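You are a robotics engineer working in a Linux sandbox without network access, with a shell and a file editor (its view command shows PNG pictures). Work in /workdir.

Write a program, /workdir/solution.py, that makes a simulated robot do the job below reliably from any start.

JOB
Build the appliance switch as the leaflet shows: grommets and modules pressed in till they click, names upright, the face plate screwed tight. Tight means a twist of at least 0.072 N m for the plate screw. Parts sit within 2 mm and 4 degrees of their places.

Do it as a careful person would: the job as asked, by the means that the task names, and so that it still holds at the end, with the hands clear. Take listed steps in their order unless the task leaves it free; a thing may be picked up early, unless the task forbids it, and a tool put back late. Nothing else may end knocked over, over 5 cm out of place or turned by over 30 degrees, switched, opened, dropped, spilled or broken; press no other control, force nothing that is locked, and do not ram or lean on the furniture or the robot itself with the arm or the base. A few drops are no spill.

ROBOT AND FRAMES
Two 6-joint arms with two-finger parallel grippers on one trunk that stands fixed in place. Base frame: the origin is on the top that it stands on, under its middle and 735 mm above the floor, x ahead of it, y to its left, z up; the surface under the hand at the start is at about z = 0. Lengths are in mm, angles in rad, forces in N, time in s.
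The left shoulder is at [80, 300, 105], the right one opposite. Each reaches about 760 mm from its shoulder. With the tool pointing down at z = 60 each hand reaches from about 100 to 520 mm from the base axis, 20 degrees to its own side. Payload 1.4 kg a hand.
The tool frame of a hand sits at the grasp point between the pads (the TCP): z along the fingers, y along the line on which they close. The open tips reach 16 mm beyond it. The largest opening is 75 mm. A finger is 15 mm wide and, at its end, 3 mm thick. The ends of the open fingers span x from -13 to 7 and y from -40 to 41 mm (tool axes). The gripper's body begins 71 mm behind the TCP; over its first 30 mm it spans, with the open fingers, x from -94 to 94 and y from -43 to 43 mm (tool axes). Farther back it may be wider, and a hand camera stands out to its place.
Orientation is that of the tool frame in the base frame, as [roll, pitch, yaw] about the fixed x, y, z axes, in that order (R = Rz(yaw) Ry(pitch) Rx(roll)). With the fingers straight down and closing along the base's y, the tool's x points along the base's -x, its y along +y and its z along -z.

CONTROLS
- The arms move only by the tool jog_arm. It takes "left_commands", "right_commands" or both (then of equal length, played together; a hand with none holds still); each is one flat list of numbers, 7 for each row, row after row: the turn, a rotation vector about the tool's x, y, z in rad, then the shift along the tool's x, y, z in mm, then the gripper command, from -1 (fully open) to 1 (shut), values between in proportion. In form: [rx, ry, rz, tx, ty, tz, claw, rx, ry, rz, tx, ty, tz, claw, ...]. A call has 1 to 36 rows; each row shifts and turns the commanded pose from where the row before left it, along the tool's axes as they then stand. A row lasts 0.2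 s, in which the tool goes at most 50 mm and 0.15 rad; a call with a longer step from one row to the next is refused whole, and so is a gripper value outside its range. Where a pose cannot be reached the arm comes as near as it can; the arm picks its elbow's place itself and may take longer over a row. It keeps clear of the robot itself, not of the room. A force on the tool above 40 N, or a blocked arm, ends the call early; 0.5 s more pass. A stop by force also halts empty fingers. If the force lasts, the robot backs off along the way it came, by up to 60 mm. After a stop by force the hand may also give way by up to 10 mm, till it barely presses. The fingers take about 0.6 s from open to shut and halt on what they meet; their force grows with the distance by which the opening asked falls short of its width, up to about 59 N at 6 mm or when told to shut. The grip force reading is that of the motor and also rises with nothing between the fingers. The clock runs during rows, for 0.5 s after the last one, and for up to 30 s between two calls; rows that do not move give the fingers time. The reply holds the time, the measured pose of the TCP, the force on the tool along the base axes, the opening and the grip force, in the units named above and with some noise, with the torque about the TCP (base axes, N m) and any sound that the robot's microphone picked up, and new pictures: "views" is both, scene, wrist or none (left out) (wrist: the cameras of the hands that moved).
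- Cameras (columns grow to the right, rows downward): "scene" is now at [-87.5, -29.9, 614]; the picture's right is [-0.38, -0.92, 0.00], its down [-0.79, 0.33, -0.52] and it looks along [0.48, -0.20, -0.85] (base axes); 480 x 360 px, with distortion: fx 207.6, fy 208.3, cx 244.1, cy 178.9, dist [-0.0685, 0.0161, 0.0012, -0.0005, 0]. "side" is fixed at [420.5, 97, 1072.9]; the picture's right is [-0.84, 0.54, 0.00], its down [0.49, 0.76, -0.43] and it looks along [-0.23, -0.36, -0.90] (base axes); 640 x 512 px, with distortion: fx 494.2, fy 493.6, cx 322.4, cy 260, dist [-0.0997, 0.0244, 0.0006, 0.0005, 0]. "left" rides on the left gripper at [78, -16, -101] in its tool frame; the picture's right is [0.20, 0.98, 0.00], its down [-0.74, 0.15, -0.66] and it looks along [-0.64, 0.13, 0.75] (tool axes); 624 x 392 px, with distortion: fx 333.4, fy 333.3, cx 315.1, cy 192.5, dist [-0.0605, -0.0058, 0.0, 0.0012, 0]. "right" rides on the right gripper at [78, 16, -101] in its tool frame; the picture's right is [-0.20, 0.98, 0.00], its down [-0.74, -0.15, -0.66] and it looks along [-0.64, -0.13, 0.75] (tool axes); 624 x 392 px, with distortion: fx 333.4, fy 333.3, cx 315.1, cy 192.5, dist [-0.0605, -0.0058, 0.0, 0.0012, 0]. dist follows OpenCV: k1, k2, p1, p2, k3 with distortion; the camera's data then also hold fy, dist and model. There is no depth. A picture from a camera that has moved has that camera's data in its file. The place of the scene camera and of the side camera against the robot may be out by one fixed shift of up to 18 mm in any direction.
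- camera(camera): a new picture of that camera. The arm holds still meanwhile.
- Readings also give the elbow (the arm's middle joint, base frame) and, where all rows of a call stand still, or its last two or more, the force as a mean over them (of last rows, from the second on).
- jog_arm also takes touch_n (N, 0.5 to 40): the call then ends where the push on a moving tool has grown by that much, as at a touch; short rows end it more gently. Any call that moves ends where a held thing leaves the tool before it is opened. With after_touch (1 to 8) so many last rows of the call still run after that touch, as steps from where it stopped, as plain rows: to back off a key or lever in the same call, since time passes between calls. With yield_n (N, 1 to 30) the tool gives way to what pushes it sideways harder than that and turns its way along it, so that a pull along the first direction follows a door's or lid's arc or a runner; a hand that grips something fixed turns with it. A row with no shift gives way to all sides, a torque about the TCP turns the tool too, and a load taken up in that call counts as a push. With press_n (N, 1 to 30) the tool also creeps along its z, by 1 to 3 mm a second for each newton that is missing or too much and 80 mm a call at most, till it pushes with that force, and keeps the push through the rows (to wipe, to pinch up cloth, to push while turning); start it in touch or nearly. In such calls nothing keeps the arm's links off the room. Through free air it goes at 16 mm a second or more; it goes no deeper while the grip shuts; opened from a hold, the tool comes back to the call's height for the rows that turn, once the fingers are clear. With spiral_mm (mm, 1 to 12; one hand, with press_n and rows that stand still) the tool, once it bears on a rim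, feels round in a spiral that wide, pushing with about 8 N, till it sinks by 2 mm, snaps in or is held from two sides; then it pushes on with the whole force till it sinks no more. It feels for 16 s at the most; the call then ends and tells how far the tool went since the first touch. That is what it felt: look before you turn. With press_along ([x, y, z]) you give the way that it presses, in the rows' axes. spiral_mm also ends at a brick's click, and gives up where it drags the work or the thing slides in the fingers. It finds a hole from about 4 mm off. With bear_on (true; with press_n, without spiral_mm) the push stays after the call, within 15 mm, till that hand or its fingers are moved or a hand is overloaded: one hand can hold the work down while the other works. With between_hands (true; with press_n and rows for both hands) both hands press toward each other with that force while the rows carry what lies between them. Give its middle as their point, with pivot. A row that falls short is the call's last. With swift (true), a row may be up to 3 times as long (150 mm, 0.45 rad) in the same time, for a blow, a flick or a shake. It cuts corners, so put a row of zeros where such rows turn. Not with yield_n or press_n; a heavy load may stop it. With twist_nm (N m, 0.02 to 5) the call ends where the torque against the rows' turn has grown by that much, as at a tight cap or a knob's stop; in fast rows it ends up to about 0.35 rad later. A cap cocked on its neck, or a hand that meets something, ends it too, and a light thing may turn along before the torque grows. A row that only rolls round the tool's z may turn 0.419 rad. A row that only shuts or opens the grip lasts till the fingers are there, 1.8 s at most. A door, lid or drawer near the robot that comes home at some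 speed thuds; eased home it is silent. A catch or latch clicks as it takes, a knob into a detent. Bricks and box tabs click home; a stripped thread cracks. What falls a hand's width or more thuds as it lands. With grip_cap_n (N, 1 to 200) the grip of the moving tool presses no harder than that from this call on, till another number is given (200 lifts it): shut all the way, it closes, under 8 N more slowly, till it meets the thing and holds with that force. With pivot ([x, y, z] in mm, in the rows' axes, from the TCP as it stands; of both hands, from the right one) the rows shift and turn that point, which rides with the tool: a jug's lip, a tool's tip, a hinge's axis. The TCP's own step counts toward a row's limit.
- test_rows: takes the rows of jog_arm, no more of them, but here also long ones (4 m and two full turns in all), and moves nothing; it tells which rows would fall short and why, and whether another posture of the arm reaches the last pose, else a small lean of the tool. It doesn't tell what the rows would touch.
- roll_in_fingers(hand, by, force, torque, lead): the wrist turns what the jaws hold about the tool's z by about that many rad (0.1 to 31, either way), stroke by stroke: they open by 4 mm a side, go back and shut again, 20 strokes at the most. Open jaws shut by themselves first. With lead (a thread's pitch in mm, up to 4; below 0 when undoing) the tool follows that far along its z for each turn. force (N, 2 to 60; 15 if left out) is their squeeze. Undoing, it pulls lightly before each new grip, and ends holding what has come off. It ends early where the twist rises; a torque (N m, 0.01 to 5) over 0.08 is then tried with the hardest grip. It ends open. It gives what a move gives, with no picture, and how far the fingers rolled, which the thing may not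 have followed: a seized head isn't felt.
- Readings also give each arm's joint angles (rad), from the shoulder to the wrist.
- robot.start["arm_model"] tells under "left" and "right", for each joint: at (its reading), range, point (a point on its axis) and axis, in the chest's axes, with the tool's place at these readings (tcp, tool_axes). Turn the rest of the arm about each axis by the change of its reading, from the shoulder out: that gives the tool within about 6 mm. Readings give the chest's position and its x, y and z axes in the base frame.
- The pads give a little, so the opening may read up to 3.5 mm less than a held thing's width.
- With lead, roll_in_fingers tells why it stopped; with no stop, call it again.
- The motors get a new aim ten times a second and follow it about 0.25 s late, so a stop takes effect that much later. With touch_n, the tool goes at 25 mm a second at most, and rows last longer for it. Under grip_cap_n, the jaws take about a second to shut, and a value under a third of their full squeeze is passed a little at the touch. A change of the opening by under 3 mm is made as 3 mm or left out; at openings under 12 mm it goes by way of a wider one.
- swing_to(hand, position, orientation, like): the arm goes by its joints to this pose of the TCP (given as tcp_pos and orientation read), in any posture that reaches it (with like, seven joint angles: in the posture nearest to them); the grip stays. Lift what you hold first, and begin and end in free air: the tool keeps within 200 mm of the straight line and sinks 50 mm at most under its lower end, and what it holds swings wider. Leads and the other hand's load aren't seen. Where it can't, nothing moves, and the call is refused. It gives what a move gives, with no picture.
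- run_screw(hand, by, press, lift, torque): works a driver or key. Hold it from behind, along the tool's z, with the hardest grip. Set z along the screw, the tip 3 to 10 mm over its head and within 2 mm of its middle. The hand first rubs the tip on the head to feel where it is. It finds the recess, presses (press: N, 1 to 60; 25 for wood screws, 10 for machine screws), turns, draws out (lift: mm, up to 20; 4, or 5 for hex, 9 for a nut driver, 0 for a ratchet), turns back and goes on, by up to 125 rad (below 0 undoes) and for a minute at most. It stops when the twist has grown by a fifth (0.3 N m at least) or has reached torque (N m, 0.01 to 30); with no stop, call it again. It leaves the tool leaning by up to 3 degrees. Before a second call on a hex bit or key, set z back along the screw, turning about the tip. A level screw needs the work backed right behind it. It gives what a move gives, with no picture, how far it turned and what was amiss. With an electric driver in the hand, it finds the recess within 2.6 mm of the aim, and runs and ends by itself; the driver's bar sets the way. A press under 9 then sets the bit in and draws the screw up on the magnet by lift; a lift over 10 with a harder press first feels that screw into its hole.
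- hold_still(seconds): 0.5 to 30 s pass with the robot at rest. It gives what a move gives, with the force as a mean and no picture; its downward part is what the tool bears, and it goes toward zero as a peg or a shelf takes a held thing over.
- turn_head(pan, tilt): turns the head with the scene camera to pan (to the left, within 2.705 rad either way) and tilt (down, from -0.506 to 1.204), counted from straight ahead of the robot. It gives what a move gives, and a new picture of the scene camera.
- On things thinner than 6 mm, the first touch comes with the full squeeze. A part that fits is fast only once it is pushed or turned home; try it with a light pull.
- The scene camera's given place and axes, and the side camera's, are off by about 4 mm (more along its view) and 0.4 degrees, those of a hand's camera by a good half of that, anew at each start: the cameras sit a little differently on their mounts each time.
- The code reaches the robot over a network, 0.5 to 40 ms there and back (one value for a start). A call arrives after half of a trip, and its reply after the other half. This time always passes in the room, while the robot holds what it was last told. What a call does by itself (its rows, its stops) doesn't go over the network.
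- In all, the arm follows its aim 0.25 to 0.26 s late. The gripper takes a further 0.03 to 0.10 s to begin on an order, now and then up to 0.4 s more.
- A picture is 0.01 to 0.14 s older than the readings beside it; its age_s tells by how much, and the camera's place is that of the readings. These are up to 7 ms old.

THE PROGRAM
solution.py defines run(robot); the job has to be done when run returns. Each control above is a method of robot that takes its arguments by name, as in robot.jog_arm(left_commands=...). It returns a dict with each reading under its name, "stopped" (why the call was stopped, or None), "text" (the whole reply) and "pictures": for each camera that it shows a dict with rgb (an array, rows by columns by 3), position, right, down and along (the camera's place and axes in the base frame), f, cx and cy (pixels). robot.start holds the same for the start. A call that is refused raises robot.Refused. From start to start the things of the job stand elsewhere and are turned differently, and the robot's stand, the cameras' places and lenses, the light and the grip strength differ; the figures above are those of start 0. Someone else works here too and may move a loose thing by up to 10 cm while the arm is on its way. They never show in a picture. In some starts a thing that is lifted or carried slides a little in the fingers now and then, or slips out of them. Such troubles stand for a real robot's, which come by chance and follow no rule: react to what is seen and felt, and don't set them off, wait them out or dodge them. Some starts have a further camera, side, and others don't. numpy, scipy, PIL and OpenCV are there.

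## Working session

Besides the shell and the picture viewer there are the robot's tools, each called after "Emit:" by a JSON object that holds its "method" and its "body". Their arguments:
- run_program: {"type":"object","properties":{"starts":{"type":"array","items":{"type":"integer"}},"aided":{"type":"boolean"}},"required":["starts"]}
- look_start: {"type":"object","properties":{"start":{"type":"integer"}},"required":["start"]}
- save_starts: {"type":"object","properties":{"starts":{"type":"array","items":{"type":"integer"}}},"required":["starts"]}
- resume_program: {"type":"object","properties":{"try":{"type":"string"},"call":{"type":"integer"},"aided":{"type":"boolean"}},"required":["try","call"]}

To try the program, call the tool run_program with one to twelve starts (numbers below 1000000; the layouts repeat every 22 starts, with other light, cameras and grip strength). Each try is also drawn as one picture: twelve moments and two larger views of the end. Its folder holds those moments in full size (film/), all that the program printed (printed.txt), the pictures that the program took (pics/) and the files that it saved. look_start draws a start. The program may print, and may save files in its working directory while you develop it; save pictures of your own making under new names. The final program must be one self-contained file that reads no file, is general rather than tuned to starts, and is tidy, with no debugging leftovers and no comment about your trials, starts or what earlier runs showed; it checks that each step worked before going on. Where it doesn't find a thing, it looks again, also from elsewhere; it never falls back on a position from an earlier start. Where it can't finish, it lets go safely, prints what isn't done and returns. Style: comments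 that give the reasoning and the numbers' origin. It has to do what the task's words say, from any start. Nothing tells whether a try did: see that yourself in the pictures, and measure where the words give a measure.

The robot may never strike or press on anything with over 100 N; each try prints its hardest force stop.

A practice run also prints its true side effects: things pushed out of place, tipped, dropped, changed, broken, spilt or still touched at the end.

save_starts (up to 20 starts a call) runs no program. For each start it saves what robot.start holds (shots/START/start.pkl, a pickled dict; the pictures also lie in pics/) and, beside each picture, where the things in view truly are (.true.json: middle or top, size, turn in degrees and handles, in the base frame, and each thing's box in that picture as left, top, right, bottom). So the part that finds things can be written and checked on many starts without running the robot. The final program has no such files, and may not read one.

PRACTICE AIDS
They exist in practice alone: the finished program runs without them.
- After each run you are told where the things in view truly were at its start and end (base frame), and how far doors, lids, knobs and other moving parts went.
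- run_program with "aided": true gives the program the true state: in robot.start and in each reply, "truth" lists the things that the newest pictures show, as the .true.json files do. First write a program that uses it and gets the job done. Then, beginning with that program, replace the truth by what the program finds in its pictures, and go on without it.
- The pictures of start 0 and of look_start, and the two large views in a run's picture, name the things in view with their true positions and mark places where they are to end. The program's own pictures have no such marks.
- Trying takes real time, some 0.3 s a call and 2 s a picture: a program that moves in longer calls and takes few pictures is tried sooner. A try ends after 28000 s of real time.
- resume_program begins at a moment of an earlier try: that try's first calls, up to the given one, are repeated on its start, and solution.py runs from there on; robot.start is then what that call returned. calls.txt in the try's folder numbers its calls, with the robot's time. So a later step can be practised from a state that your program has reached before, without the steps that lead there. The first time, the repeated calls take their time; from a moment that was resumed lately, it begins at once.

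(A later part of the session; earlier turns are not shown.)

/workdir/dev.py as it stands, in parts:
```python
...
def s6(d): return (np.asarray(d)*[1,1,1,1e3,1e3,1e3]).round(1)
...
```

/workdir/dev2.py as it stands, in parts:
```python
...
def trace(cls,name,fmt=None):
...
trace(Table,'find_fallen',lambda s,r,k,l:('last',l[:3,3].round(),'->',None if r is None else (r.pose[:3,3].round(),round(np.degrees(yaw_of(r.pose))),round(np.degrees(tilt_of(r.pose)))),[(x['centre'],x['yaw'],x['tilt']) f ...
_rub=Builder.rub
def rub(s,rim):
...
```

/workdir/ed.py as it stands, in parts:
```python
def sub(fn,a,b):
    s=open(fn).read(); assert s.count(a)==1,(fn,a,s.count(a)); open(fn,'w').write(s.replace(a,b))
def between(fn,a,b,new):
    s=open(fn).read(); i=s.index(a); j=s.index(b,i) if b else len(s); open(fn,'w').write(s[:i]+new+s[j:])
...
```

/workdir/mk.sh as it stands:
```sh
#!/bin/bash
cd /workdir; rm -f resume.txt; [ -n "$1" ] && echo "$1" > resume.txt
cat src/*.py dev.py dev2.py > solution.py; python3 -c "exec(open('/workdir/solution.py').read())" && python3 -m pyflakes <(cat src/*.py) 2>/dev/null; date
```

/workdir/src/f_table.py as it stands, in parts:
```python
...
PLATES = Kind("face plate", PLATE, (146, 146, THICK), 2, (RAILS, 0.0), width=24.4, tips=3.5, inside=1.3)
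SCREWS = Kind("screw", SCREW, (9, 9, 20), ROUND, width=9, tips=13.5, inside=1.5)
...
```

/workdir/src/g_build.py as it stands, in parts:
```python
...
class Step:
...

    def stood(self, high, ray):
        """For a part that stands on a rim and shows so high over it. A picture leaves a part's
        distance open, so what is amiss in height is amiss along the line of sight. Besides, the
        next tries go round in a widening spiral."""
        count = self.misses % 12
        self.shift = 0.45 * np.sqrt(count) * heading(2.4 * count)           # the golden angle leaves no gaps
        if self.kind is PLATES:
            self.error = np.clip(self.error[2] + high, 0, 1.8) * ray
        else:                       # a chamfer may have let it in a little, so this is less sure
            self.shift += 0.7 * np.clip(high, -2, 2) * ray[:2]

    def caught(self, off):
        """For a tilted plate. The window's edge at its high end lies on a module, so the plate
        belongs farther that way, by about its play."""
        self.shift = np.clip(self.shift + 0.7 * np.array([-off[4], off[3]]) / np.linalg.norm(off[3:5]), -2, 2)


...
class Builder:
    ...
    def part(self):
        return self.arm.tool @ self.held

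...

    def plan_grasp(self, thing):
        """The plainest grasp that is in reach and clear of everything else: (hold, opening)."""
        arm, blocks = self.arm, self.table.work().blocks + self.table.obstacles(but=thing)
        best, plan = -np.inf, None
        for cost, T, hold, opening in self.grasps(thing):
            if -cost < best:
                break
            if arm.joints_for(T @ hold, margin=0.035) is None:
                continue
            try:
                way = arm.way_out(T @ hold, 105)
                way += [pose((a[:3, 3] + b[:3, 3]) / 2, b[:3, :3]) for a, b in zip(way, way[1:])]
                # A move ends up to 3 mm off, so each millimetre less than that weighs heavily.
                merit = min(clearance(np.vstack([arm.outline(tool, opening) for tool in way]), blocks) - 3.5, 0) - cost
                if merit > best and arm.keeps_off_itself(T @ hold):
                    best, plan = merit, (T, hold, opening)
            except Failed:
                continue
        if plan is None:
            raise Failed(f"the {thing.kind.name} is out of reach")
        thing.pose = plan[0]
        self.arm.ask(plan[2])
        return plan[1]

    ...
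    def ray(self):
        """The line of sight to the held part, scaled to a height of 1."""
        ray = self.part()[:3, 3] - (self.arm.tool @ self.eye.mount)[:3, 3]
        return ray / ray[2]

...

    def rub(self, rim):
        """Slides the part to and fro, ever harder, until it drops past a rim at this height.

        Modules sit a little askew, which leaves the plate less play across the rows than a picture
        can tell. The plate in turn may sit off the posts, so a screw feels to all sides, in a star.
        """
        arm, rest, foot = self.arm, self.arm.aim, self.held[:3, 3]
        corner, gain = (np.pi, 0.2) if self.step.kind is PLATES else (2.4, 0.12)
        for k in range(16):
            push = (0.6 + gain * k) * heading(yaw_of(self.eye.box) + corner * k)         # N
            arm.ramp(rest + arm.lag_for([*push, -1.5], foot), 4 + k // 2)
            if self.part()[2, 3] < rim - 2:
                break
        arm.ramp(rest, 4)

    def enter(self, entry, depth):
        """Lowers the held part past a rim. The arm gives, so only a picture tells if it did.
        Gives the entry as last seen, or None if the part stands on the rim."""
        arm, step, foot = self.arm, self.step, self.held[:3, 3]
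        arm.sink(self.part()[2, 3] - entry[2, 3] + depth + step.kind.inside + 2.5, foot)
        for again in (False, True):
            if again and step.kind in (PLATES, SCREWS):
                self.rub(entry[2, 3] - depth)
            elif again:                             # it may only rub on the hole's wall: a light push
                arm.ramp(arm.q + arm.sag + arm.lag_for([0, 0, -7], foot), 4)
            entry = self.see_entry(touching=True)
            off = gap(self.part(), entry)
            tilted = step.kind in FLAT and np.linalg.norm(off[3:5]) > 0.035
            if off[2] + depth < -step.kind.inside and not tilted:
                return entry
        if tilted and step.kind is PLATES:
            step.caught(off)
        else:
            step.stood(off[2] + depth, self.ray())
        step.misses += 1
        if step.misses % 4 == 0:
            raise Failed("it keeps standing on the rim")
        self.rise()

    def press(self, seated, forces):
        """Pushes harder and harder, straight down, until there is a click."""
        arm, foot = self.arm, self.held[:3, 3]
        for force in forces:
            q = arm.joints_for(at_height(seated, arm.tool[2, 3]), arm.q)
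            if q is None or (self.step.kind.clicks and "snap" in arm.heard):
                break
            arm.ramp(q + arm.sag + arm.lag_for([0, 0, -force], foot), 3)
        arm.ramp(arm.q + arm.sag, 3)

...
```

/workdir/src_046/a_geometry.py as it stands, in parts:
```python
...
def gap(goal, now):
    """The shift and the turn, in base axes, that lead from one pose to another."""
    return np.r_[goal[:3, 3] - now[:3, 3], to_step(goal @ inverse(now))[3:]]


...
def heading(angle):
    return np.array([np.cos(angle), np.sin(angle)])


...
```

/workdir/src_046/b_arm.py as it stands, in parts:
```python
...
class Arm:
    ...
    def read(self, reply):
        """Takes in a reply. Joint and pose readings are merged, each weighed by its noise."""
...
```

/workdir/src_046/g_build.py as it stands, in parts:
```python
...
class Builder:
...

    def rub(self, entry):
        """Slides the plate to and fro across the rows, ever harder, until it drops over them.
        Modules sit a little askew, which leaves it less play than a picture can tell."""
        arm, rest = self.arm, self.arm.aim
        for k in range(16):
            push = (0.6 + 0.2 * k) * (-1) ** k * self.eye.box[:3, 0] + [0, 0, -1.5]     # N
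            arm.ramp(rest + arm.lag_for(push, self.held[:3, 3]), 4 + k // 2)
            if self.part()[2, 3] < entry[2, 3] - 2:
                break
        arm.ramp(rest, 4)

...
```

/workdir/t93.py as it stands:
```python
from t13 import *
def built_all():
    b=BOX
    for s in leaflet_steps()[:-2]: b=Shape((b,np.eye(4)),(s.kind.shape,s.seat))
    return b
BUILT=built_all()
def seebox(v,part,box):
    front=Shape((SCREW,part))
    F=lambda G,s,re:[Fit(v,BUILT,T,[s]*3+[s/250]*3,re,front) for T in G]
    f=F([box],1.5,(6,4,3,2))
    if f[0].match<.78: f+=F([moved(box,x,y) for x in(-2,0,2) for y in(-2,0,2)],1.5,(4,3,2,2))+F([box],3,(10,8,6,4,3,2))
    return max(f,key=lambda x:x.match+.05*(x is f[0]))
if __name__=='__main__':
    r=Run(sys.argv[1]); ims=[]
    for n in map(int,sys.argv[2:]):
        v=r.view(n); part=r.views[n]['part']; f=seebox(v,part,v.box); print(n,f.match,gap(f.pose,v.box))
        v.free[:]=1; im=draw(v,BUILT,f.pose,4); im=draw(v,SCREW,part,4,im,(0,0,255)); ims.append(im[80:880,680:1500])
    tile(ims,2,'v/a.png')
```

```bash
cd /workdir; python3 - <<'E'
from ed import *
old=open('src_046/g_build.py').read()
i=old.index('    def rub(self, entry):'); j=old.index('    def press(self')
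between(G,'    def rub(self, rim):','    def press(self',old[i:j])
sub(G,"step.stood(off[2] + depth, self.ray())","step.stood(off[:3] + [0, 0, depth], self.ray())")
between(G,'    def stood(self, high, ray):','    def caught(','''    def stood(self, off, ray):
        """For a part that stands on a rim and shows so far off the hole's middle. A picture leaves
        a part's distance open, so what is amiss in height is amiss along the line of sight.
        Besides, the next tries go round in a widening spiral."""
        count = self.misses % 12
        spiral = 0.45 * np.sqrt(count) * heading(2.4 * count)               # the golden angle leaves no gaps
        if self.kind is PLATES:
            self.shift, self.error = spiral, np.clip(self.error[2] + off[2], 0, 1.8) * ray
        elif self.kind is SCREWS:   # where its foot has come down tells most; half of that is made good
            self.shift = np.clip(self.shift + spiral + 0.5 * (off[2] * ray - off)[:2], -3, 3)
        else:                       # a chamfer may have let it in a little, so this is less sure
            self.shift = spiral + 0.7 * np.clip(off[2], -2, 2) * ray[:2]

''')
s=open('dev2.py').read()
i=s.index('_rub=Builder.rub')
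open('dev2.py','w').write(s[:i]+"trace(Builder,'rub',lambda s,r,e:(s6(gap(s.part(),e)),))\n")
E
diff src/g_build.py src_046/g_build.py; for d in runs/04[3456]_start*; do [ -f $d/notes.txt ] && awk -v d=$d '/== (left|right) screw/{p=1} /== start/{p=0} p&&/plan_grasp/{l=l" | "$0} p&&/on the rim|keeps standing/{n++} END{print d, n+0, l}' $d/notes.txt | sed 's/\[[0-9]* v[0-9]* [0-9]*s\]//g; s/plan_grasp//g; s/aside 0//g' | cut -c1-220; done
```

```text
35,38c35,38
<     def stood(self, off, ray):
<         """For a part that stands on a rim and shows so far off the hole's middle. A picture leaves
<         a part's distance open, so what is amiss in height is amiss along the line of sight.
<         Besides, the next tries go round in a widening spiral."""
---
>     def stood(self, high, ray):
>         """For a part that stands on a rim and shows so high over it. A picture leaves a part's
>         distance open, so what is amiss in height is amiss along the line of sight. Besides, the
>         next tries go round in a widening spiral."""
40c40
<         spiral = 0.45 * np.sqrt(count) * heading(2.4 * count)               # the golden angle leaves no gaps
---
>         self.shift = 0.45 * np.sqrt(count) * heading(2.4 * count)           # the golden angle leaves no gaps
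42,44c42
<             self.shift, self.error = spiral, np.clip(self.error[2] + off[2], 0, 1.8) * ray
<         elif self.kind is SCREWS:   # where its foot has come down tells most; half of that is made good
<             self.shift = np.clip(self.shift + spiral + 0.5 * (off[2] * ray - off)[:2], -3, 3)
---
>             self.error = np.clip(self.error[2] + high, 0, 1.8) * ray
46c44
<             self.shift = spiral + 0.7 * np.clip(off[2], -2, 2) * ray[:2]
---
>             self.shift += 0.7 * np.clip(high, -2, 2) * ray[:2]
392c390,396
<         return moved(self.see_box(view, self.part()) @ at_height(self.step.seat, self.step.entry), *self.step.error)
---
>         entry = self.see_box(view, self.part()) @ at_height(self.step.seat, self.step.entry)
>         if kind is SCREWS and not touching:
>             # Along the line of sight the hole tells more than the box's edges do. Across it, the
>             # plate may sit off the post below, so the screw is aimed between the two.
>             across, along = hole_offset(view, entry)
>             entry = entry @ pose((across / 2, along - 0.3, 0))
>         return moved(entry, *self.step.error)
457c461
<             step.stood(off[:3] + [0, 0, depth], self.ray())
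---
>             step.stood(off[2] + depth, self.ray())
489a494
>         step.presses += 1
492d496
<             height = arm.tool[2, 3]
494,496d497
<             if arm.tool[2, 3] > height + 2:         # easing off lifts the hand by 1 mm at the most
<                 raise Failed(f"the {kind.name} has jumped out again")
<             step.presses += 1
498d498
<         step.presses += 1
537c537
<             step.astray = Thing(kind, fit.pose, sure=True)
---
>             step.astray = Thing(kind, fit.pose)
runs/043_start107 0  |     [ 448. -454.   11.] yaw -21 z [ 0.   -0.2  -0.98]  open 23 room 3.2
runs/045_start108 2  |     [ 496. -445.   11.] yaw -30 z [ 0.   -0.3  -0.96]  open 23 room 2.6 |     [ 496. -486.   12.] yaw -31 z [ 0.   -0.3  -0.96]  open 23 room 2.6
runs/045_start110 0  |     [ 482. -446.   10.] yaw -4 z [ 0.   -0.3  -0.96]  open 23 room 2.6 |     [ 480. -485.   12.] yaw -34 z [ 0.   -0.3  -0.96]  open 23 room 2.6
runs/045_start111 1  |     [ 453. -492.   12.] yaw -34 z [ 0.   -0.2  -0.98]  open 23 room 3.2 |     [ 450. -531.   12.] yaw -5 z [ 0.   -0.2  -0.98]  open 23 room 3.2
runs/045_start114 1  |     [ 447. -458.    9.] yaw -19 z [ 0.   -0.2  -0.98]  open 23 room 3.2 |     [ 455. -496.   10.] yaw -19 z [ 0.   -0.2  -0.98]  open 23 room 3.2
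runs/045_start115 0  |     [ 452. -460.   10.] yaw -12 z [ 0.   -0.2  -0.98]  open 23 room 3.2 |     [ 443. -501.   12.] yaw -42 z [ 0.   -0.2  -0.98]  open 23 room 3.2
runs/045_start117 2  |     [ 466. -467.   10.] yaw -8 z [ 0.   -0.2  -0.98]  open 23 room 3.2 |     [ 462. -505.   12.] yaw -9 z [ 0.   -0.2  -0.98]  open 23 room 3.2
runs/045_start118 51  |     [ 451. -511.   12.] yaw -42 z [ 0.   -0.39 -0.92]  open 23 room 2.0 |     [ 463. -549.   12.] yaw -42 z [ 0.   -0.56 -0.83]  open 23 room 0.9
runs/045_start120 0  |     [ 456. -457.   11.] yaw -22 z [ 0.   -0.2  -0.98]  open 23 room 3.2 |     [ 462. -496.   11.] yaw -22 z [ 0.   -0.2  -0.98]  open 23 room 3.2
runs/045_start121 0  |     [ 460. -489.   11.] yaw -25 z [ 0.   -0.2  -0.98]  open 23 room 3.2 |     [ 444. -525.   13.] yaw 5 z [ 0.  -0.1 -1. ]  open 23 room 3.9
runs/045_start122 0  |     [ 442. -463.   10.] yaw -22 z [ 0.   -0.2  -0.98]  open 23 room 3.2 |     [ 447. -502.   11.] yaw -22 z [ 0.   -0.2  -0.98]  open 23 room 3.2
runs/045_start123 0 
runs/046_start101 3  |     [ 490. -466.   11.] yaw -16 z [ 0.   -0.3  -0.96]  open 23 room 2.6 |     [ 501. -503.   12.] yaw -15 z [ 0.   -0.3  -0.96]  open 23 room 2.6
runs/046_start108 0  |     [ 495. -445.   11.] yaw -30 z [ 0.   -0.3  -0.96]  open 23 room 2.6 |     [ 496. -485.   12.] yaw -31 z [ 0.   -0.3  -0.96]  open 23 room 2.6
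runs/046_start110 0  |     [ 482. -447.   10.] yaw -4 z [ 0.   -0.3  -0.96]  open 23 room 2.6 |     [ 479. -486.   12.] yaw -34 z [ 0.   -0.3  -0.96]  open 23 room 2.6
runs/046_start114 0  |     [ 447. -458.    9.] yaw -19 z [ 0.   -0.2  -0.98]  open 23 room 3.2 |     [ 455. -497.   12.] yaw -19 z [ 0.   -0.2  -0.98]  open 23 room 3.2
runs/046_start117 0 
runs/046_start118 49  |     [ 450. -512.   10.] yaw -42 z [ 0.   -0.39 -0.92]  open 23 room 2.0 |     [ 463. -549.   12.] yaw -42 z [ 0.   -0.56 -0.83]  open 23 room 0.9
runs/046_start124 0  |     [ 422. -485.   12.] yaw -16 z [ 0.   -0.2  -0.98]  open 23 room 3.2 |     [ 434. -521.   13.] yaw -16 z [ 0.   -0.2  -0.98]  open 23 room 3.2
runs/046_start125 0  |     [ 438. -462.   10.] yaw -22 z [ 0.   -0.2  -0.98]  open 23 room 3.2 |     [ 444. -502.   11.] yaw -22 z [ 0.   -0.2  -0.98]  open 23 room 3.2
runs/046_start126 0  |     [ 439. -462.   10.] yaw -25 z [ 0.   -0.2  -0.98]  open 23 room 3.2 |     [ 443. -501.   11.] yaw 5 z [ 0.   -0.2  -0.98]  open 23 room 3.2
runs/046_start127 21  |     [ 504. -476.   12.] yaw 11 z [ 0.   -0.3  -0.96]  open 23 room 2.6 |     [ 491. -512.   12.] yaw -19 z [ 0.   -0.3  -0.96]  open 23 room 2.6
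runs/046_start96 0  |     [ 451. -512.   10.] yaw -42 z [ 0.   -0.39 -0.92]  open 23 room 2.0 |     [ 464. -549.   11.] yaw -42 z [ 0.   -0.56 -0.83]  open 23 room 0.9
```

```bash
cd /workdir; ./mk.sh "046_start118|right screw|right screw"; grep -n "== " runs/046_start118/notes.txt | tail -3
```

```text
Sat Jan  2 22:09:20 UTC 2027
278:[439 v121 623s] == face plate call 439
301:[477 v131 681s] == left screw call 477
336:[559 v150 882s] == right screw call 559
```

Emit:
{"method": "resume_program", "body": {"try": "046_start118", "call": 559, "aided": true}}

```text
start 118: the program ran to its end; ended at 4315 s after 1398 calls; force stops 0; side effects: none; picture: runs/050_start118/film.png
truly, at the start (base frame, mm): grid yoke middle [214.0, -59.0, 22.0], turned -98.0 degrees; grid yoke middle [291.0, -69.0, 22.0], turned -98.0 degrees; face plate middle [417.0, -86.0, 22.0], turned -98.0 degrees; cable grommet middle [408.0, -469.0, 8.0], turned -92.0 degrees; cable grommet middle [408.0, -520.0, 8.0], turned -114.0 degrees; oven switch module middle [342.0, -519.0, 17.0], turned -84.0 degrees; hob switch module middle [252.0, -569.0, 17.0], turned -63.0 degrees; hood switch module middle [353.0, -667.0, 17.0], turned -121.0 degrees; boiling tap switch module middle [159.0, -365.0, 17.0], turned -84.0 degrees; fridge switch module middle [143.0, -602.0, 17.0], turned -75.0 degrees; freezer switch module middle [399.0, -580.0, 17.0], turned -96.0 degrees; dishwasher switch module middle [179.0, -505.0, 17.0], turned -68.0 degrees; wine cooler switch module middle [297.0, -466.0, 17.0], turned -111.0 degrees; plate screw middle [475.0, -546.0, 21.0], turned -72.0 degrees; leg socket middle [356.0, 243.0, 28.0], turned -90.0 degrees; levelling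 foot middle [465.0, 243.0, 21.0], turned -90.0 degrees
truly, at the end (base frame, mm): face plate middle [356.0, -297.0, 64.0], turned -90.0 degrees; oven switch module middle [388.0, -256.0, 56.0], turned -89.0 degrees; hob switch module middle [388.0, -283.0, 56.0], turned -90.0 degrees; hood switch module middle [389.0, -310.0, 56.0], turned -89.0 degrees; boiling tap switch module middle [389.0, -337.0, 56.0], turned -89.0 degrees; fridge switch module middle [324.0, -257.0, 57.0], turned -89.0 degrees; freezer switch module middle [324.0, -284.0, 55.0], turned -89.0 degrees; dishwasher switch module middle [325.0, -311.0, 56.0], turned -90.0 degrees; wine cooler switch module middle [325.0, -338.0, 56.0], turned -90.0 degrees; plate screw middle [480.0, -549.0, 30.0], turned -59.0 degrees; screw block middle [468.0, -526.0, 10.0], turned -72.0 degrees; tool block middle [547.0, -589.0, 35.0], turned -93.0 degrees; way bar (green end pushed in: it drives in; red: o middle [541.0, -589.0, 108.0], slid to 5.0 (shut -5.0, open 5.0); leg socket middle [356.0, 243.0, 28.0], turned -90.0 degrees; levelling foot middle [465.0, 243.0, 21.0], turned -90.0 degrees; socket block middle [310.0, 243.0, 9.0], turned -90.0 degrees
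truly, parts that move: way bar (green end pushed in: it drives in; red: o slides from -5 (shut) to 5 (open) mm: 5 at the start, 5 to 5 on the way, 5 at the end; electric cross screwdriver shaft turns from 0 (shut) to 360 (open) degrees: -0 at the start, -0 to -0 on the way, -0 at the end
right screw: it keeps standing on the rim
right screw: it keeps standing on the rim
right screw: it keeps standing on the rim
right screw: it keeps standing on the rim
right screw: it keeps standing on the rim
right screw: it keeps standing on the rim
On the way up: row 1 steps farther than a row can; nothing moved
On the way up: row 1 steps farther than a row can; nothing moved
right screw: it keeps standing on the rim
right screw: it keeps standing on the rim
right screw: it keeps standing on the rim
right screw: it keeps standing on the rim
right screw: it keeps standing on the rim
right screw: it keeps standing on the rim
Stopped: right screw: given up. Not done: right screw, tightening.
The hand could not be withdrawn: a pose was out of reach
```

```bash
cd /workdir; python3 t96.py 050_start118 2>&1 | cut -c1-200 | head -60; sed -n 1,70p runs/050_start118/notes.txt | cut -c1-190
```

```text
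050_start118 r 12 lu [ 2.1 -0.8] shift [0. 0.] first [ 4.9 -1.5] second [ 3.5 -0.6] by hole [6.  0.5] 0.44 ray -2.1
050_start118 r 16 lu [-0.1 -0. ] shift [-1.79  0.29] first [ 2.5 -0.6] second [2.3 0.1] by hole [5.  1.2] 0.88 ray -2.2
050_start118 r 21 lu [-1.1  0.5] shift [-3.    0.58] IN [-1.5  0.4 -9.5]
050_start118 r 26 lu [ 1.2 -1.1] shift [-0.71 -0.75] first [ 3.6 -2. ] second [ 2.9 -1.9] by hole [6.  0.2] 0.69 ray -2.2
050_start118 r 35 lu [0.1 0.6] shift [-1.65  0.82] first [ 2.6 -0.8] second [ 3.  -0.3] by hole [6.  0.8] 0.61 ray -2.4
050_start118 r 42 lu [-1.   0.5] shift [-3.    0.83] IN [-2.7  0.9 -9.2]
050_start118 r 47 lu [ 2.5 -0.7] shift [ 0.49 -0.59] first [ 4. -1.] second [ 3.3 -1. ] by hole [6.  0.2] 0.48 ray -2.3
050_start118 r 51 lu [0.2 0.4] shift [-1.41  1.  ] first [0.9 0.3] second [-0.1  0.3] by hole [4.8 1.5] 0.86 ray -2.3
050_start118 r 60 lu [-0.  -1.2] shift [-1.9 -0.2] first [ 0.4 -2. ] second [-0.3 -1.8] by hole [ 3.2 -0.2] 0.82 ray -2.6
050_start118 r 65 lu [1.4 0.6] shift [-0.49  1.14] first [2.7 0.4] second [1.3 0.5] by hole [4.8 2. ] 0.86 ray -2.6
050_start118 r 70 lu [-0.3  1.3] shift [-2.34  1.38] IN [-1.1  1.  -8.9]
050_start118 r 74 lu [ 1.7 -1. ] shift [-0.16 -0.76] first [ 3.9 -2. ] second [ 1.6 -1.4] by hole [ 6. -0.] 0.75 ray -2.6
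050_start118 r 83 lu [1.6 0.7] shift [-0.45  1.35] first [1.3 0.1] second [-1.1  1. ] by hole [4.2 2. ] 0.87 ray -2.6
050_start118 r 89 lu [2.1 0.7] shift [0.12 0.85] first [ 3.  -0.4] second [1.1 0.7] by hole [5.8 1.8] 0.84 ray -2.5
050_start118 r 95 lu [1.5 0.3] shift [-0.72  0.81] first [ 2.5 -0.2] second [1.  0.5] by hole [6.  1.5] 0.79 ray -2.6
050_start118 r 101 lu [ 0.9 -0.9] shift [-1.19 -0.1 ] first [ 1.1 -0.9] second [ 0.4 -0.5] by hole [5.2 0.8] 0.83 ray -2.6
050_start118 r 110 lu [0.9 1. ] shift [-0.9   0.76] first [ 3.1 -0.7] second [ 2.  -0.6] by hole [6.  0.8] 0.78 ray -2.6
050_start118 r 117 lu [-1.4  0.5] shift [-2.8  0.9] IN [ 0.2 -0.1 -8.7]
050_start118 r 123 lu [ 0.5 -0.3] shift [-1.19  0.09] first [-4.1  1.2] second [-3.3  1.4] by hole [5.2 2. ] 0.38 ray -2.5
050_start118 r 129 lu [1.6 0.3] shift [0.14 0.48] first [2.3 0.9] second [2.9 1.5] by hole [5.8 3. ] 0.84 ray -2.5
050_start118 r 139 lu [ 0.2 -0.9] shift [-1.89 -1.33] IN [ 1.1 -1.2 -9.2]
050_start118 r 146 lu [ 2.6 -1.2] shift [ 0.52 -0.88] IN [ 0.2 -0.9 -8.2]
050_start118 r 152 lu [ 1.5 -0.2] shift [-0.56  0.01] IN [ 0.2  0.5 -8.2]
050_start118 r 157 lu [ 1.8 -1.9] shift [ 0.26 -1.65] first [ 2.3 -2. ] second [ 1.5 -2. ] by hole [4.5 0.5] 0.73 ray -3.2
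050_start118 r 166 lu [1.8 0.2] shift [0.03 0.75] first [ 5.4 -0.6] second [ 4.1 -0.4] by hole [6.  1.5] 0.45 ray -2.9
050_start118 r 173 lu [-0.3  0.2] shift [-2.04  0.97] IN [-0.6  0.7 -8.1]
050_start118 r 179 lu [-0.2  0.5] shift [-1.99  0.89] IN [ 0.8 -0.5 -9. ]
050_start118 r 184 lu [ 1.2 -0.4] shift [-0.98  0.04] first [ 2.8 -1. ] second [ 2.3 -0.9] by hole [5.  1.2] 0.78 ray -2.9
050_start118 r 195 lu [0.2 0.1] shift [-1.62  1.08] IN [-2.7  1.6 -8.2]
050_start118 r 202 lu [ 0.8 -0.1] shift [-0.93  0.07] IN [-0.1 -1.2 -9.2]
050_start118 r 206 lu [ 3.5 -0.5] shift [ 1.44 -0.42] first [2.  0.1] second [0.6 0. ] by hole [4.2 2. ] 0.85 ray -2.8
050_start118 r 213 lu [2.8 0.7] shift [0.91 0.63] IN [-0.7  1.2 -8.2]
050_start118 r 222 lu [ 2.9 -1.1] shift [ 0.91 -1.1 ] first [ 4.2 -1.4] second [ 4.4 -1.4] by hole [6.  0.5] 0.61 ray -2.9
050_start118 r 228 lu [ 1.7 -0.5] shift [-0.12  0.03] first [ 3.4 -0.9] second [ 2.7 -1. ] by hole [6.  0.8] 0.82 ray -2.9
050_start118 r 235 lu [1.6 0.3] shift [-2.67  1.04] IN [-1.1  1.2 -8.1]
050_start118 r 241 lu [ 0.4 -1.2] shift [-1.34 -0.9 ] IN [-0.7 -0.5 -8.1]
050_start118 r 250 lu [2.  0.2] shift [-0.41  0.73] first [3.5 0.4] second [2.6 0.8] by hole [6.  2.2] 0.79 ray -3.0
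050_start118 r 256 lu [-0.3 -0.1] shift [-1.8   0.34] IN [-3.3  1.9 -7.5]
050_start118 r 262 lu [ 0.2 -0.2] shift [-1.08 -0.07] first [ 3.  -0.5] second [ 2.  -0.5] by hole [6. 1.] 0.76 ray -3.0
050_start118 r 268 lu [-0.1 -0.2] shift [-2.05 -0.44] first [ 3.1 -1. ] second [ 2.4 -1.2] by hole [6.  0.5] 0.70 ray -3.0
050_start118 r 278 lu [-0.6  1.1] shift [-2.7   0.75] IN [-2.4  0.4 -7.7]
050_start118 r 285 lu [-1.   0.3] shift [-2.86  0.54] IN [-2.5  0.2 -7.6]
050_start118 r 290 lu [0.7 0.1] shift [-1.28  0.1 ] first [2.3 0.4] second [1.3 0.3] by hole [5.8 1.8] 0.82 ray -3.1
050_start118 r 296 lu [-0.4  1. ] shift [-2.16  1.02] IN [-1.4  1.1 -7.4]
050_start118 r 306 lu [-0.7 -0.8] shift [-2.79 -0.32] IN [-2.3 -0.4 -7.7]
050_start118 r 312 lu [ 0.7 -0. ] shift [-0.9   0.47] first [-0.9  0.2] second [-0.8  0.1] by hole [4.  1.8] 0.84 ray -3.0
050_start118 r 319 lu [0.4 0.4] shift [-1.76  0.93] IN [-2.6  1.  -7.6]
050_start118 r 325 lu [1.7 0.4] shift [-0.37 -0.66] first [ 4.5 -0.1] second [ 3.2 -0.2] by hole [6.  1.2] 0.44 ray -3.1
[0 v-1 0s] == right screw call 559
[0 v-1 0s]   plan_grasp [ 463. -549.   12.] yaw -42 z [ 0.   -0.56 -0.83] aside 0 open 23 room 0.9
[2 v0 893s]   confirm screw block 0.96/0.5 [-0.  -1.7 -0.6 -5.9  3.6  5.2] 
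[4 v1 894s]   confirm screw block 1.00/0.8 [ -0.9   1.1   0.4 -18.7  -3.6  -8. ] 
[11 v2 910s]   confirm screw block 0.96/0.9 [ -0.1   0.2   0.8 -16.6  -2.7  -0.6] 
[15 v3 914s]   confirm screw block 0.92/0.9 [ -0.3   0.5  -0.2 -19.6   1.8   1.6] 
[16 v3 915s]   shut_on 7.70 58.20 held [ 7.5 -0.  26.5] off -0.12
[21 v4 923s]   find_held 1.00 n3 [  0.3   0.2   0.4  17.7 -20.4   0.6] 7.70
[21 v4 923s]   pick_screw done
[23 v5 928s]   see_box [0.62, 0.5, 0.74, 0.63, 0.73, 0.73, 0.45, 0.49] [-0.2  0.1  0.3  1.5 -0.   6.2]
[25 v6 933s]   see_box [0.55, 0.51, 0.68, 0.56, 0.66, 0.68, 0.56, 0.54] [-1.1  0.1  0.1  5.   4.7  2.7]
[25 v6 933s]   see_entry [  1.8   8.   -0.9   1.2  43.4 -11. ]
[28 v6 939s]   feel_plate [ 1.71 -0.61 -0.94]
[30 v7 941s]   see_box [0.61, 0.7, 0.66, 0.53, 0.7, 0.7, 0.44, 0.45] [ 0.8 -0.5  0.2  2.2 -4.8  4.7]
[34 v8 953s]   see_box [0.62, 0.48, 0.65, 0.56, 0.68, 0.68, 0.6, 0.53] [-0.9  0.   0.6  0.8  1.   2.7]
[42 v9 975s]   see_box [0.58, 0.66, 0.6, 0.56, 0.66, 0.66, 0.49, 0.63] [ 0.6 -0.6 -0.1  0.7 -4.2  2.8]
[50 v10 998s]   see_box [0.57, 0.66, 0.62, 0.56, 0.72, 0.72, 0.59, 0.57] [ 0.5 -0.2  0.1  1.6 -3.5  4.2]
[57 v10 1020s]   line_up [  2.1  -0.8   7.9  -2.3 -45.   -1.1] shift [0. 0.]
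[59 v11 1021s]   see_box [0.53, 0.54, 0.61, 0.51, 0.62, 0.67, 0.54, 0.58] [ 0.5  0.2 -0.5  4.5 -2.2  3.1]
[59 v11 1021s]   see_entry [  3.2  -0.9   0.8  -0.9 -18.6  -0.6]
[61 v12 1026s]   see_box [0.52, 0.62, 0.57, 0.52, 0.57, 0.57, 0.5, 0.5] [-1.2 -1.1 -0.5  2.9  9.7 -0.4]
[61 v12 1026s]   see_entry [  3.3  -0.5   0.1   2.  -25.    1.5]
[64 v12 1032s]   enter on the rim 0
[64 v12 1032s]   insert done
[66 v13 1034s]   see_box [0.66, 0.5, 0.67, 0.58, 0.73, 0.73, 0.46, 0.47] [ 0.7  0.1 -0.   1.2 -5.6  5.4]
[75 v14 1060s]   see_box [0.58, 0.6, 0.59, 0.57, 0.66, 0.66, 0.46, 0.58] [ 0.8 -0.2  0.1  1.3 -3.4  4.4]
[75 v14 1060s]   line_up [ -0.1  -0.    8.1 -11.  -53.8   3.7] shift [-1.79  0.29]
[77 v15 1064s]   see_box [0.53, 0.65, 0.58, 0.54, 0.62, 0.65, 0.53, 0.54] [ 0.8 -0.3 -0.3  5.  -3.  -0.1]
[77 v15 1064s]   see_entry [  1.   -0.1   0.7  -9.4 -25.7   7.5]
[79 v16 1069s]   see_box [0.52, 0.58, 0.6, 0.53, 0.65, 0.57, 0.53, 0.52] [-1.7 -0.5 -0.4  6.4  4.4 -0.7]
[79 v16 1069s]   see_entry [  1.9   0.2   0.2  -7.2 -28.2   5.2]
[82 v16 1075s]   enter on the rim 0
[82 v16 1075s]   insert done
[84 v17 1077s]   see_box [0.6, 0.52, 0.7, 0.57, 0.75, 0.75, 0.44, 0.48] [ 0.4  0.1 -0.2  1.1 -3.8  5.8]
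[88 v18 1089s]   see_box [0.59, 0.57, 0.6, 0.55, 0.67, 0.67, 0.49, 0.56] [ 0.5 -0.   0.2  2.7 -3.4  2.6]
[88 v18 1089s]   line_up [ -1.1   0.5   7.6  -8.2 -50.    3.8] shift [-3.    0.58]
[90 v19 1094s]   see_box [0.53, 0.59, 0.59, 0.49, 0.62, 0.62, 0.41, 0.54] [ 0.2 -1.3  0.  -1.9 -5.8  4.5]
[90 v19 1094s]   see_entry [-2.6  2.3 -6.  12.3 -1.6  3. ]
[92 v20 1098s]   see_box [0.56, 0.44, 0.62, 0.47, 0.62, 0.62, 0.48, 0.43] [-0.7  0.1  0.4  4.3  1.   0.7]
[92 v20 1098s]   see_entry [-0.8  0.4 -9.2  2.4  1.7  4.9]
[94 v21 1103s]   see_box [0.45, 0.61, 0.55, 0.5, 0.61, 0.61, 0.41, 0.47] [-1.4 -0.4 -0.   4.9  2.4 -0.7]
[94 v21 1103s]   see_entry [-1.5  0.4 -9.5  2.5  6.3  3.8]
[97 v21 1109s]   enter on the rim 8.00
[97 v21 1109s]   insert done
[99 v22 1110s]   see_box [0.55, 0.48, 0.68, 0.57, 0.76, 0.76, 0.45, 0.48] [-0.4 -0.1  0.4 -1.1 -1.6  3.6]
[108 v23 1136s]   see_box [0.55, 0.61, 0.64, 0.55, 0.64, 0.64, 0.45, 0.56] [ 1.   0.  -0.   2.4 -3.3  4.1]
[114 v24 1153s]   see_box [0.54, 0.64, 0.64, 0.56, 0.62, 0.62, 0.46, 0.57] [ 0.9 -0.1  0.   1.9 -3.5  3.1]
[114 v24 1153s]   line_up [  1.2  -1.1   7.7  -8.4 -45.   -0.2] shift [-0.71 -0.75]
[116 v25 1158s]   see_box [0.5, 0.63, 0.62, 0.51, 0.59, 0.59, 0.42, 0.56] [ 0.9 -0.3 -0.3  3.9 -3.8  2. ]
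[116 v25 1158s]   see_entry [  1.9  -1.4   0.8  -5.7 -20.7  -0.7]
[118 v26 1162s]   see_box [0.51, 0.6, 0.6, 0.52, 0.61, 0.61, 0.53, 0.55] [ 0.2 -0.2 -0.8  3.6  1.8  0.2]
[118 v26 1162s]   see_entry [  1.4  -1.4   0.7  -3.9 -22.5   1.4]
[118 v26 1162s]   !! enter it keeps standing on the rim
[123 v27 1172s]   find_held 0.96 n3 [-0.2  0.6  0.1 29.6  7.9  0.7] 7.70
[125 v28 1176s]   see_box [0.61, 0.48, 0.7, 0.61, 0.67, 0.67, 0.43, 0.49] [-0.4  0.4  0.6  2.2 -0.1  5.3]
[127 v29 1181s]   see_box [0.55, 0.45, 0.65, 0.53, 0.66, 0.68, 0.51, 0.63] [-1.8 -0.2  0.1 -0.6  1.   2.6]
[127 v29 1181s]   see_entry [ 2.7  9.  -1.2  5.1 43.8 -6.3]
[130 v29 1187s]   feel_plate [ 2.36 -0.82 -1.2 ]
[132 v30 1189s]   see_box [0.52, 0.67, 0.64, 0.5, 0.73, 0.73, 0.45, 0.49] [ 0.1 -0.8  0.8  2.4 -2.8  7.2]
[137 v31 1203s]   see_box [0.49, 0.63, 0.59, 0.54, 0.61, 0.61, 0.43, 0.56] [ 0.9 -0.5  0.3  2.5 -3.9  1.6]
[145 v32 1226s]   see_box [0.55, 0.44, 0.59, 0.52, 0.62, 0.53, 0.53, 0.46] [-0.4  0.1  0.6  1.3 -0.4  1.6]
[150 v33 1240s]   see_box [0.56, 0.52, 0.59, 0.53, 0.62, 0.62, 0.41, 0.54] [ 1.2 -0.1  0.1  3.3 -4.6  0.4]
[157 v33 1262s]   line_up [  0.1   0.6   8.3  -2.8 -47.4  -4.6] shift [-1.65  0.82]
[159 v34 1264s]   see_box [0.52, 0.5, 0.62, 0.51, 0.6, 0.6, 0.51, 0.47] [0.8 0.1 0.  5.5 2.1 2.8]
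[159 v34 1264s]   see_entry [  1.   -0.2   0.7  -0.  -28.4  -9.1]
[161 v35 1269s]   see_box [0.48, 0.54, 0.62, 0.51, 0.6, 0.57, 0.46, 0.53] [-1.3 -0.  -0.4  4.2  5.   0.4]
[161 v35 1269s]   see_entry [  2.1  -0.    0.4   3.5 -27.6  -6.7]
[164 v35 1275s]   enter on the rim 0
[164 v35 1275s]   insert done
[166 v36 1277s]   see_box [0.63, 0.53, 0.67, 0.65, 0.7, 0.7, 0.46, 0.48] [-0.3  0.3  0.2  2.3  2.1  5.5]
```

```bash
cd /workdir; cat t45.py; cat t93.py; cat t81.py; grep -n "Kind(" -A1 src/*.py | head -50
```

```text
import pickle,glob,sys,numpy as np
for d in sorted(glob.glob(sys.argv[1])):
    L=pickle.load(open(d+'/log.pkl','rb'))['log']; last={}
    out=[]
    for i,(n,k,r) in enumerate(L):
        t=r.get('truth') or []
        t=t['things'] if isinstance(t,dict) else t
        for x in t:
            if 'screw' in x['name'] and 'driver' not in x['name'] and 'block' not in x['name']:
                c=np.round(x['centre']).astype(int)
                if abs(c[0]-355)<120 and abs(c[1]+295)<120 and c[2]<75: 
                    s='L' if c[1]>-295 else 'R'
                    if s not in last or abs(last[s]-c).max()>0: out.append(f'{i}{s}{c.tolist()}')
                    last[s]=c
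    print(d[5:],' '.join(out[-7:]))
from t13 import *
def built_all():
    b=BOX
    for s in leaflet_steps()[:-2]: b=Shape((b,np.eye(4)),(s.kind.shape,s.seat))
    return b
BUILT=built_all()
def seebox(v,part,box):
    front=Shape((SCREW,part))
    F=lambda G,s,re:[Fit(v,BUILT,T,[s]*3+[s/250]*3,re,front) for T in G]
    f=F([box],1.5,(6,4,3,2))
    if f[0].match<.78: f+=F([moved(box,x,y) for x in(-2,0,2) for y in(-2,0,2)],1.5,(4,3,2,2))+F([box],3,(10,8,6,4,3,2))
    return max(f,key=lambda x:x.match+.05*(x is f[0]))
if __name__=='__main__':
    r=Run(sys.argv[1]); ims=[]
    for n in map(int,sys.argv[2:]):
        v=r.view(n); part=r.views[n]['part']; f=seebox(v,part,v.box); print(n,f.match,gap(f.pose,v.box))
        v.free[:]=1; im=draw(v,BUILT,f.pose,4); im=draw(v,SCREW,part,4,im,(0,0,255)); ims.append(im[80:880,680:1500])
    tile(ims,2,'v/a.png')
from t13 import *
r=Run(sys.argv[1]); ims=[]
for n in map(int,sys.argv[2:]):
    v=r.view(n); im=(v.image[:,:,::-1]*255).astype(np.uint8); ims.append(cv2.resize(im,None,fx=1.3,fy=1.3,interpolation=cv2.INTER_CUBIC))
tile(ims,2,'v/a.png')
src/f_table.py:36:GROMMETS = Kind("grommet", GROMMET, (26, 26, 16), ROUND, width=26, tips=9.0, clicks=True)
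src/f_table.py:37:YOKES = Kind("yoke", YOKE, (48, 131, THICK), 2, (RAILS, 0.0), width=48, tips=-3.5)
src/f_table.py:38:MODULES = Kind("module", MODULE, (38.1, 24.6, 33.5), 1, width=38.1, tips=22.0, clicks=True)
src/f_table.py:39:PLATES = Kind("face plate", PLATE, (146, 146, THICK), 2, (RAILS, 0.0), width=24.4, tips=3.5, inside=1.3)
src/f_table.py:40:SCREWS = Kind("screw", SCREW, (9, 9, 20), ROUND, width=9, tips=13.5, inside=1.5)
src/f_table.py:41:BLOCKS = Kind("screw block", BLOCK, (30, 70, 20), 2)
src/f_table.py:42:STANDS = Kind("driver's stand", STAND, (70, 105, 70), 2)
src/f_table.py-43-SMALL, FLAT, WOODEN = (GROMMETS, MODULES), (YOKES, PLATES), (BLOCKS, STANDS)
```

```bash
cd /workdir; python3 t93.py 050_start118 4 10 12 21; grep -n "On the way\|!! " runs/050_start118/notes.txt | cut -c1-150 | head -30
```

```text
53:[118 v26 1162s]   !! enter it keeps standing on the rim
100:[224 v51 1422s]   !! enter it keeps standing on the rim
145:[309 v74 1626s]   !! enter it keeps standing on the rim
193:[439 v101 1954s]   !! enter it keeps standing on the rim
243:[567 v129 2278s]   !! enter it keeps standing on the rim
295:[680 v157 2556s]   !! enter it keeps standing on the rim
345:[785 v184 2814s]   !! enter it keeps standing on the rim
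399:[912 v213 3129s]   !! enter it keeps standing on the rim
450:[1035 v241 3435s]   !! enter it keeps standing on the rim
500:[1155 v268 3730s]   !! enter it keeps standing on the rim
552:[1263 v296 3992s]   !! enter it keeps standing on the rim
604:[1388 v325 4300s]   !! enter it keeps standing on the rim
605:[1396 v325 4315s]   !! send a pose was out of reachTraceback (most recent call last):
  File "/workdir/t93.py", line 16, in <module>
    v=r.view(n); part=r.views[n]['part']; f=seebox(v,part,v.box); print(n,f.match,gap(f.pose,v.box))
                      ~~~~~~~~~~^^^^^^^^
KeyError: 'part'
```

```bash
cd /workdir; python3 t93.py 050_start118 10 12 20 21; python3 - <<'E'
import pickle,numpy as np
L=pickle.load(open('/workdir/runs/050_start118/log.pkl','rb'))['log']
for i,(n,k,r) in enumerate(L[:170]):
    t=r.get('truth') or []
    t=t['things'] if isinstance(t,dict) else t
    s=[(x['centre'],x.get('tilt')) for x in t if x['name']=='plate screw']
    if s: print(i,n,s,r['right_tcp_pos'])
E
```

```text
10 0.6891495601173021 [ 0.48 -0.23  0.15  0.   -0.    0.  ]
12 0.6714697406340058 [-1.22 -1.09 -0.54  0.    0.01 -0.  ]
20 0.6074270557029178 [-0.74  0.1   0.4   0.    0.    0.  ]
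21 0.598404255319149 [-1.35 -0.38 -0.03  0.    0.   -0.  ]
0 jog_arm [([355.0, -235.0, 67.0], 0), ([475.0, -545.0, 21.0], 0)] [467.1, -549.4, 90.7]Traceback (most recent call last):
  File "<stdin>", line 7, in <module>
KeyError: 'right_tcp_pos'
```

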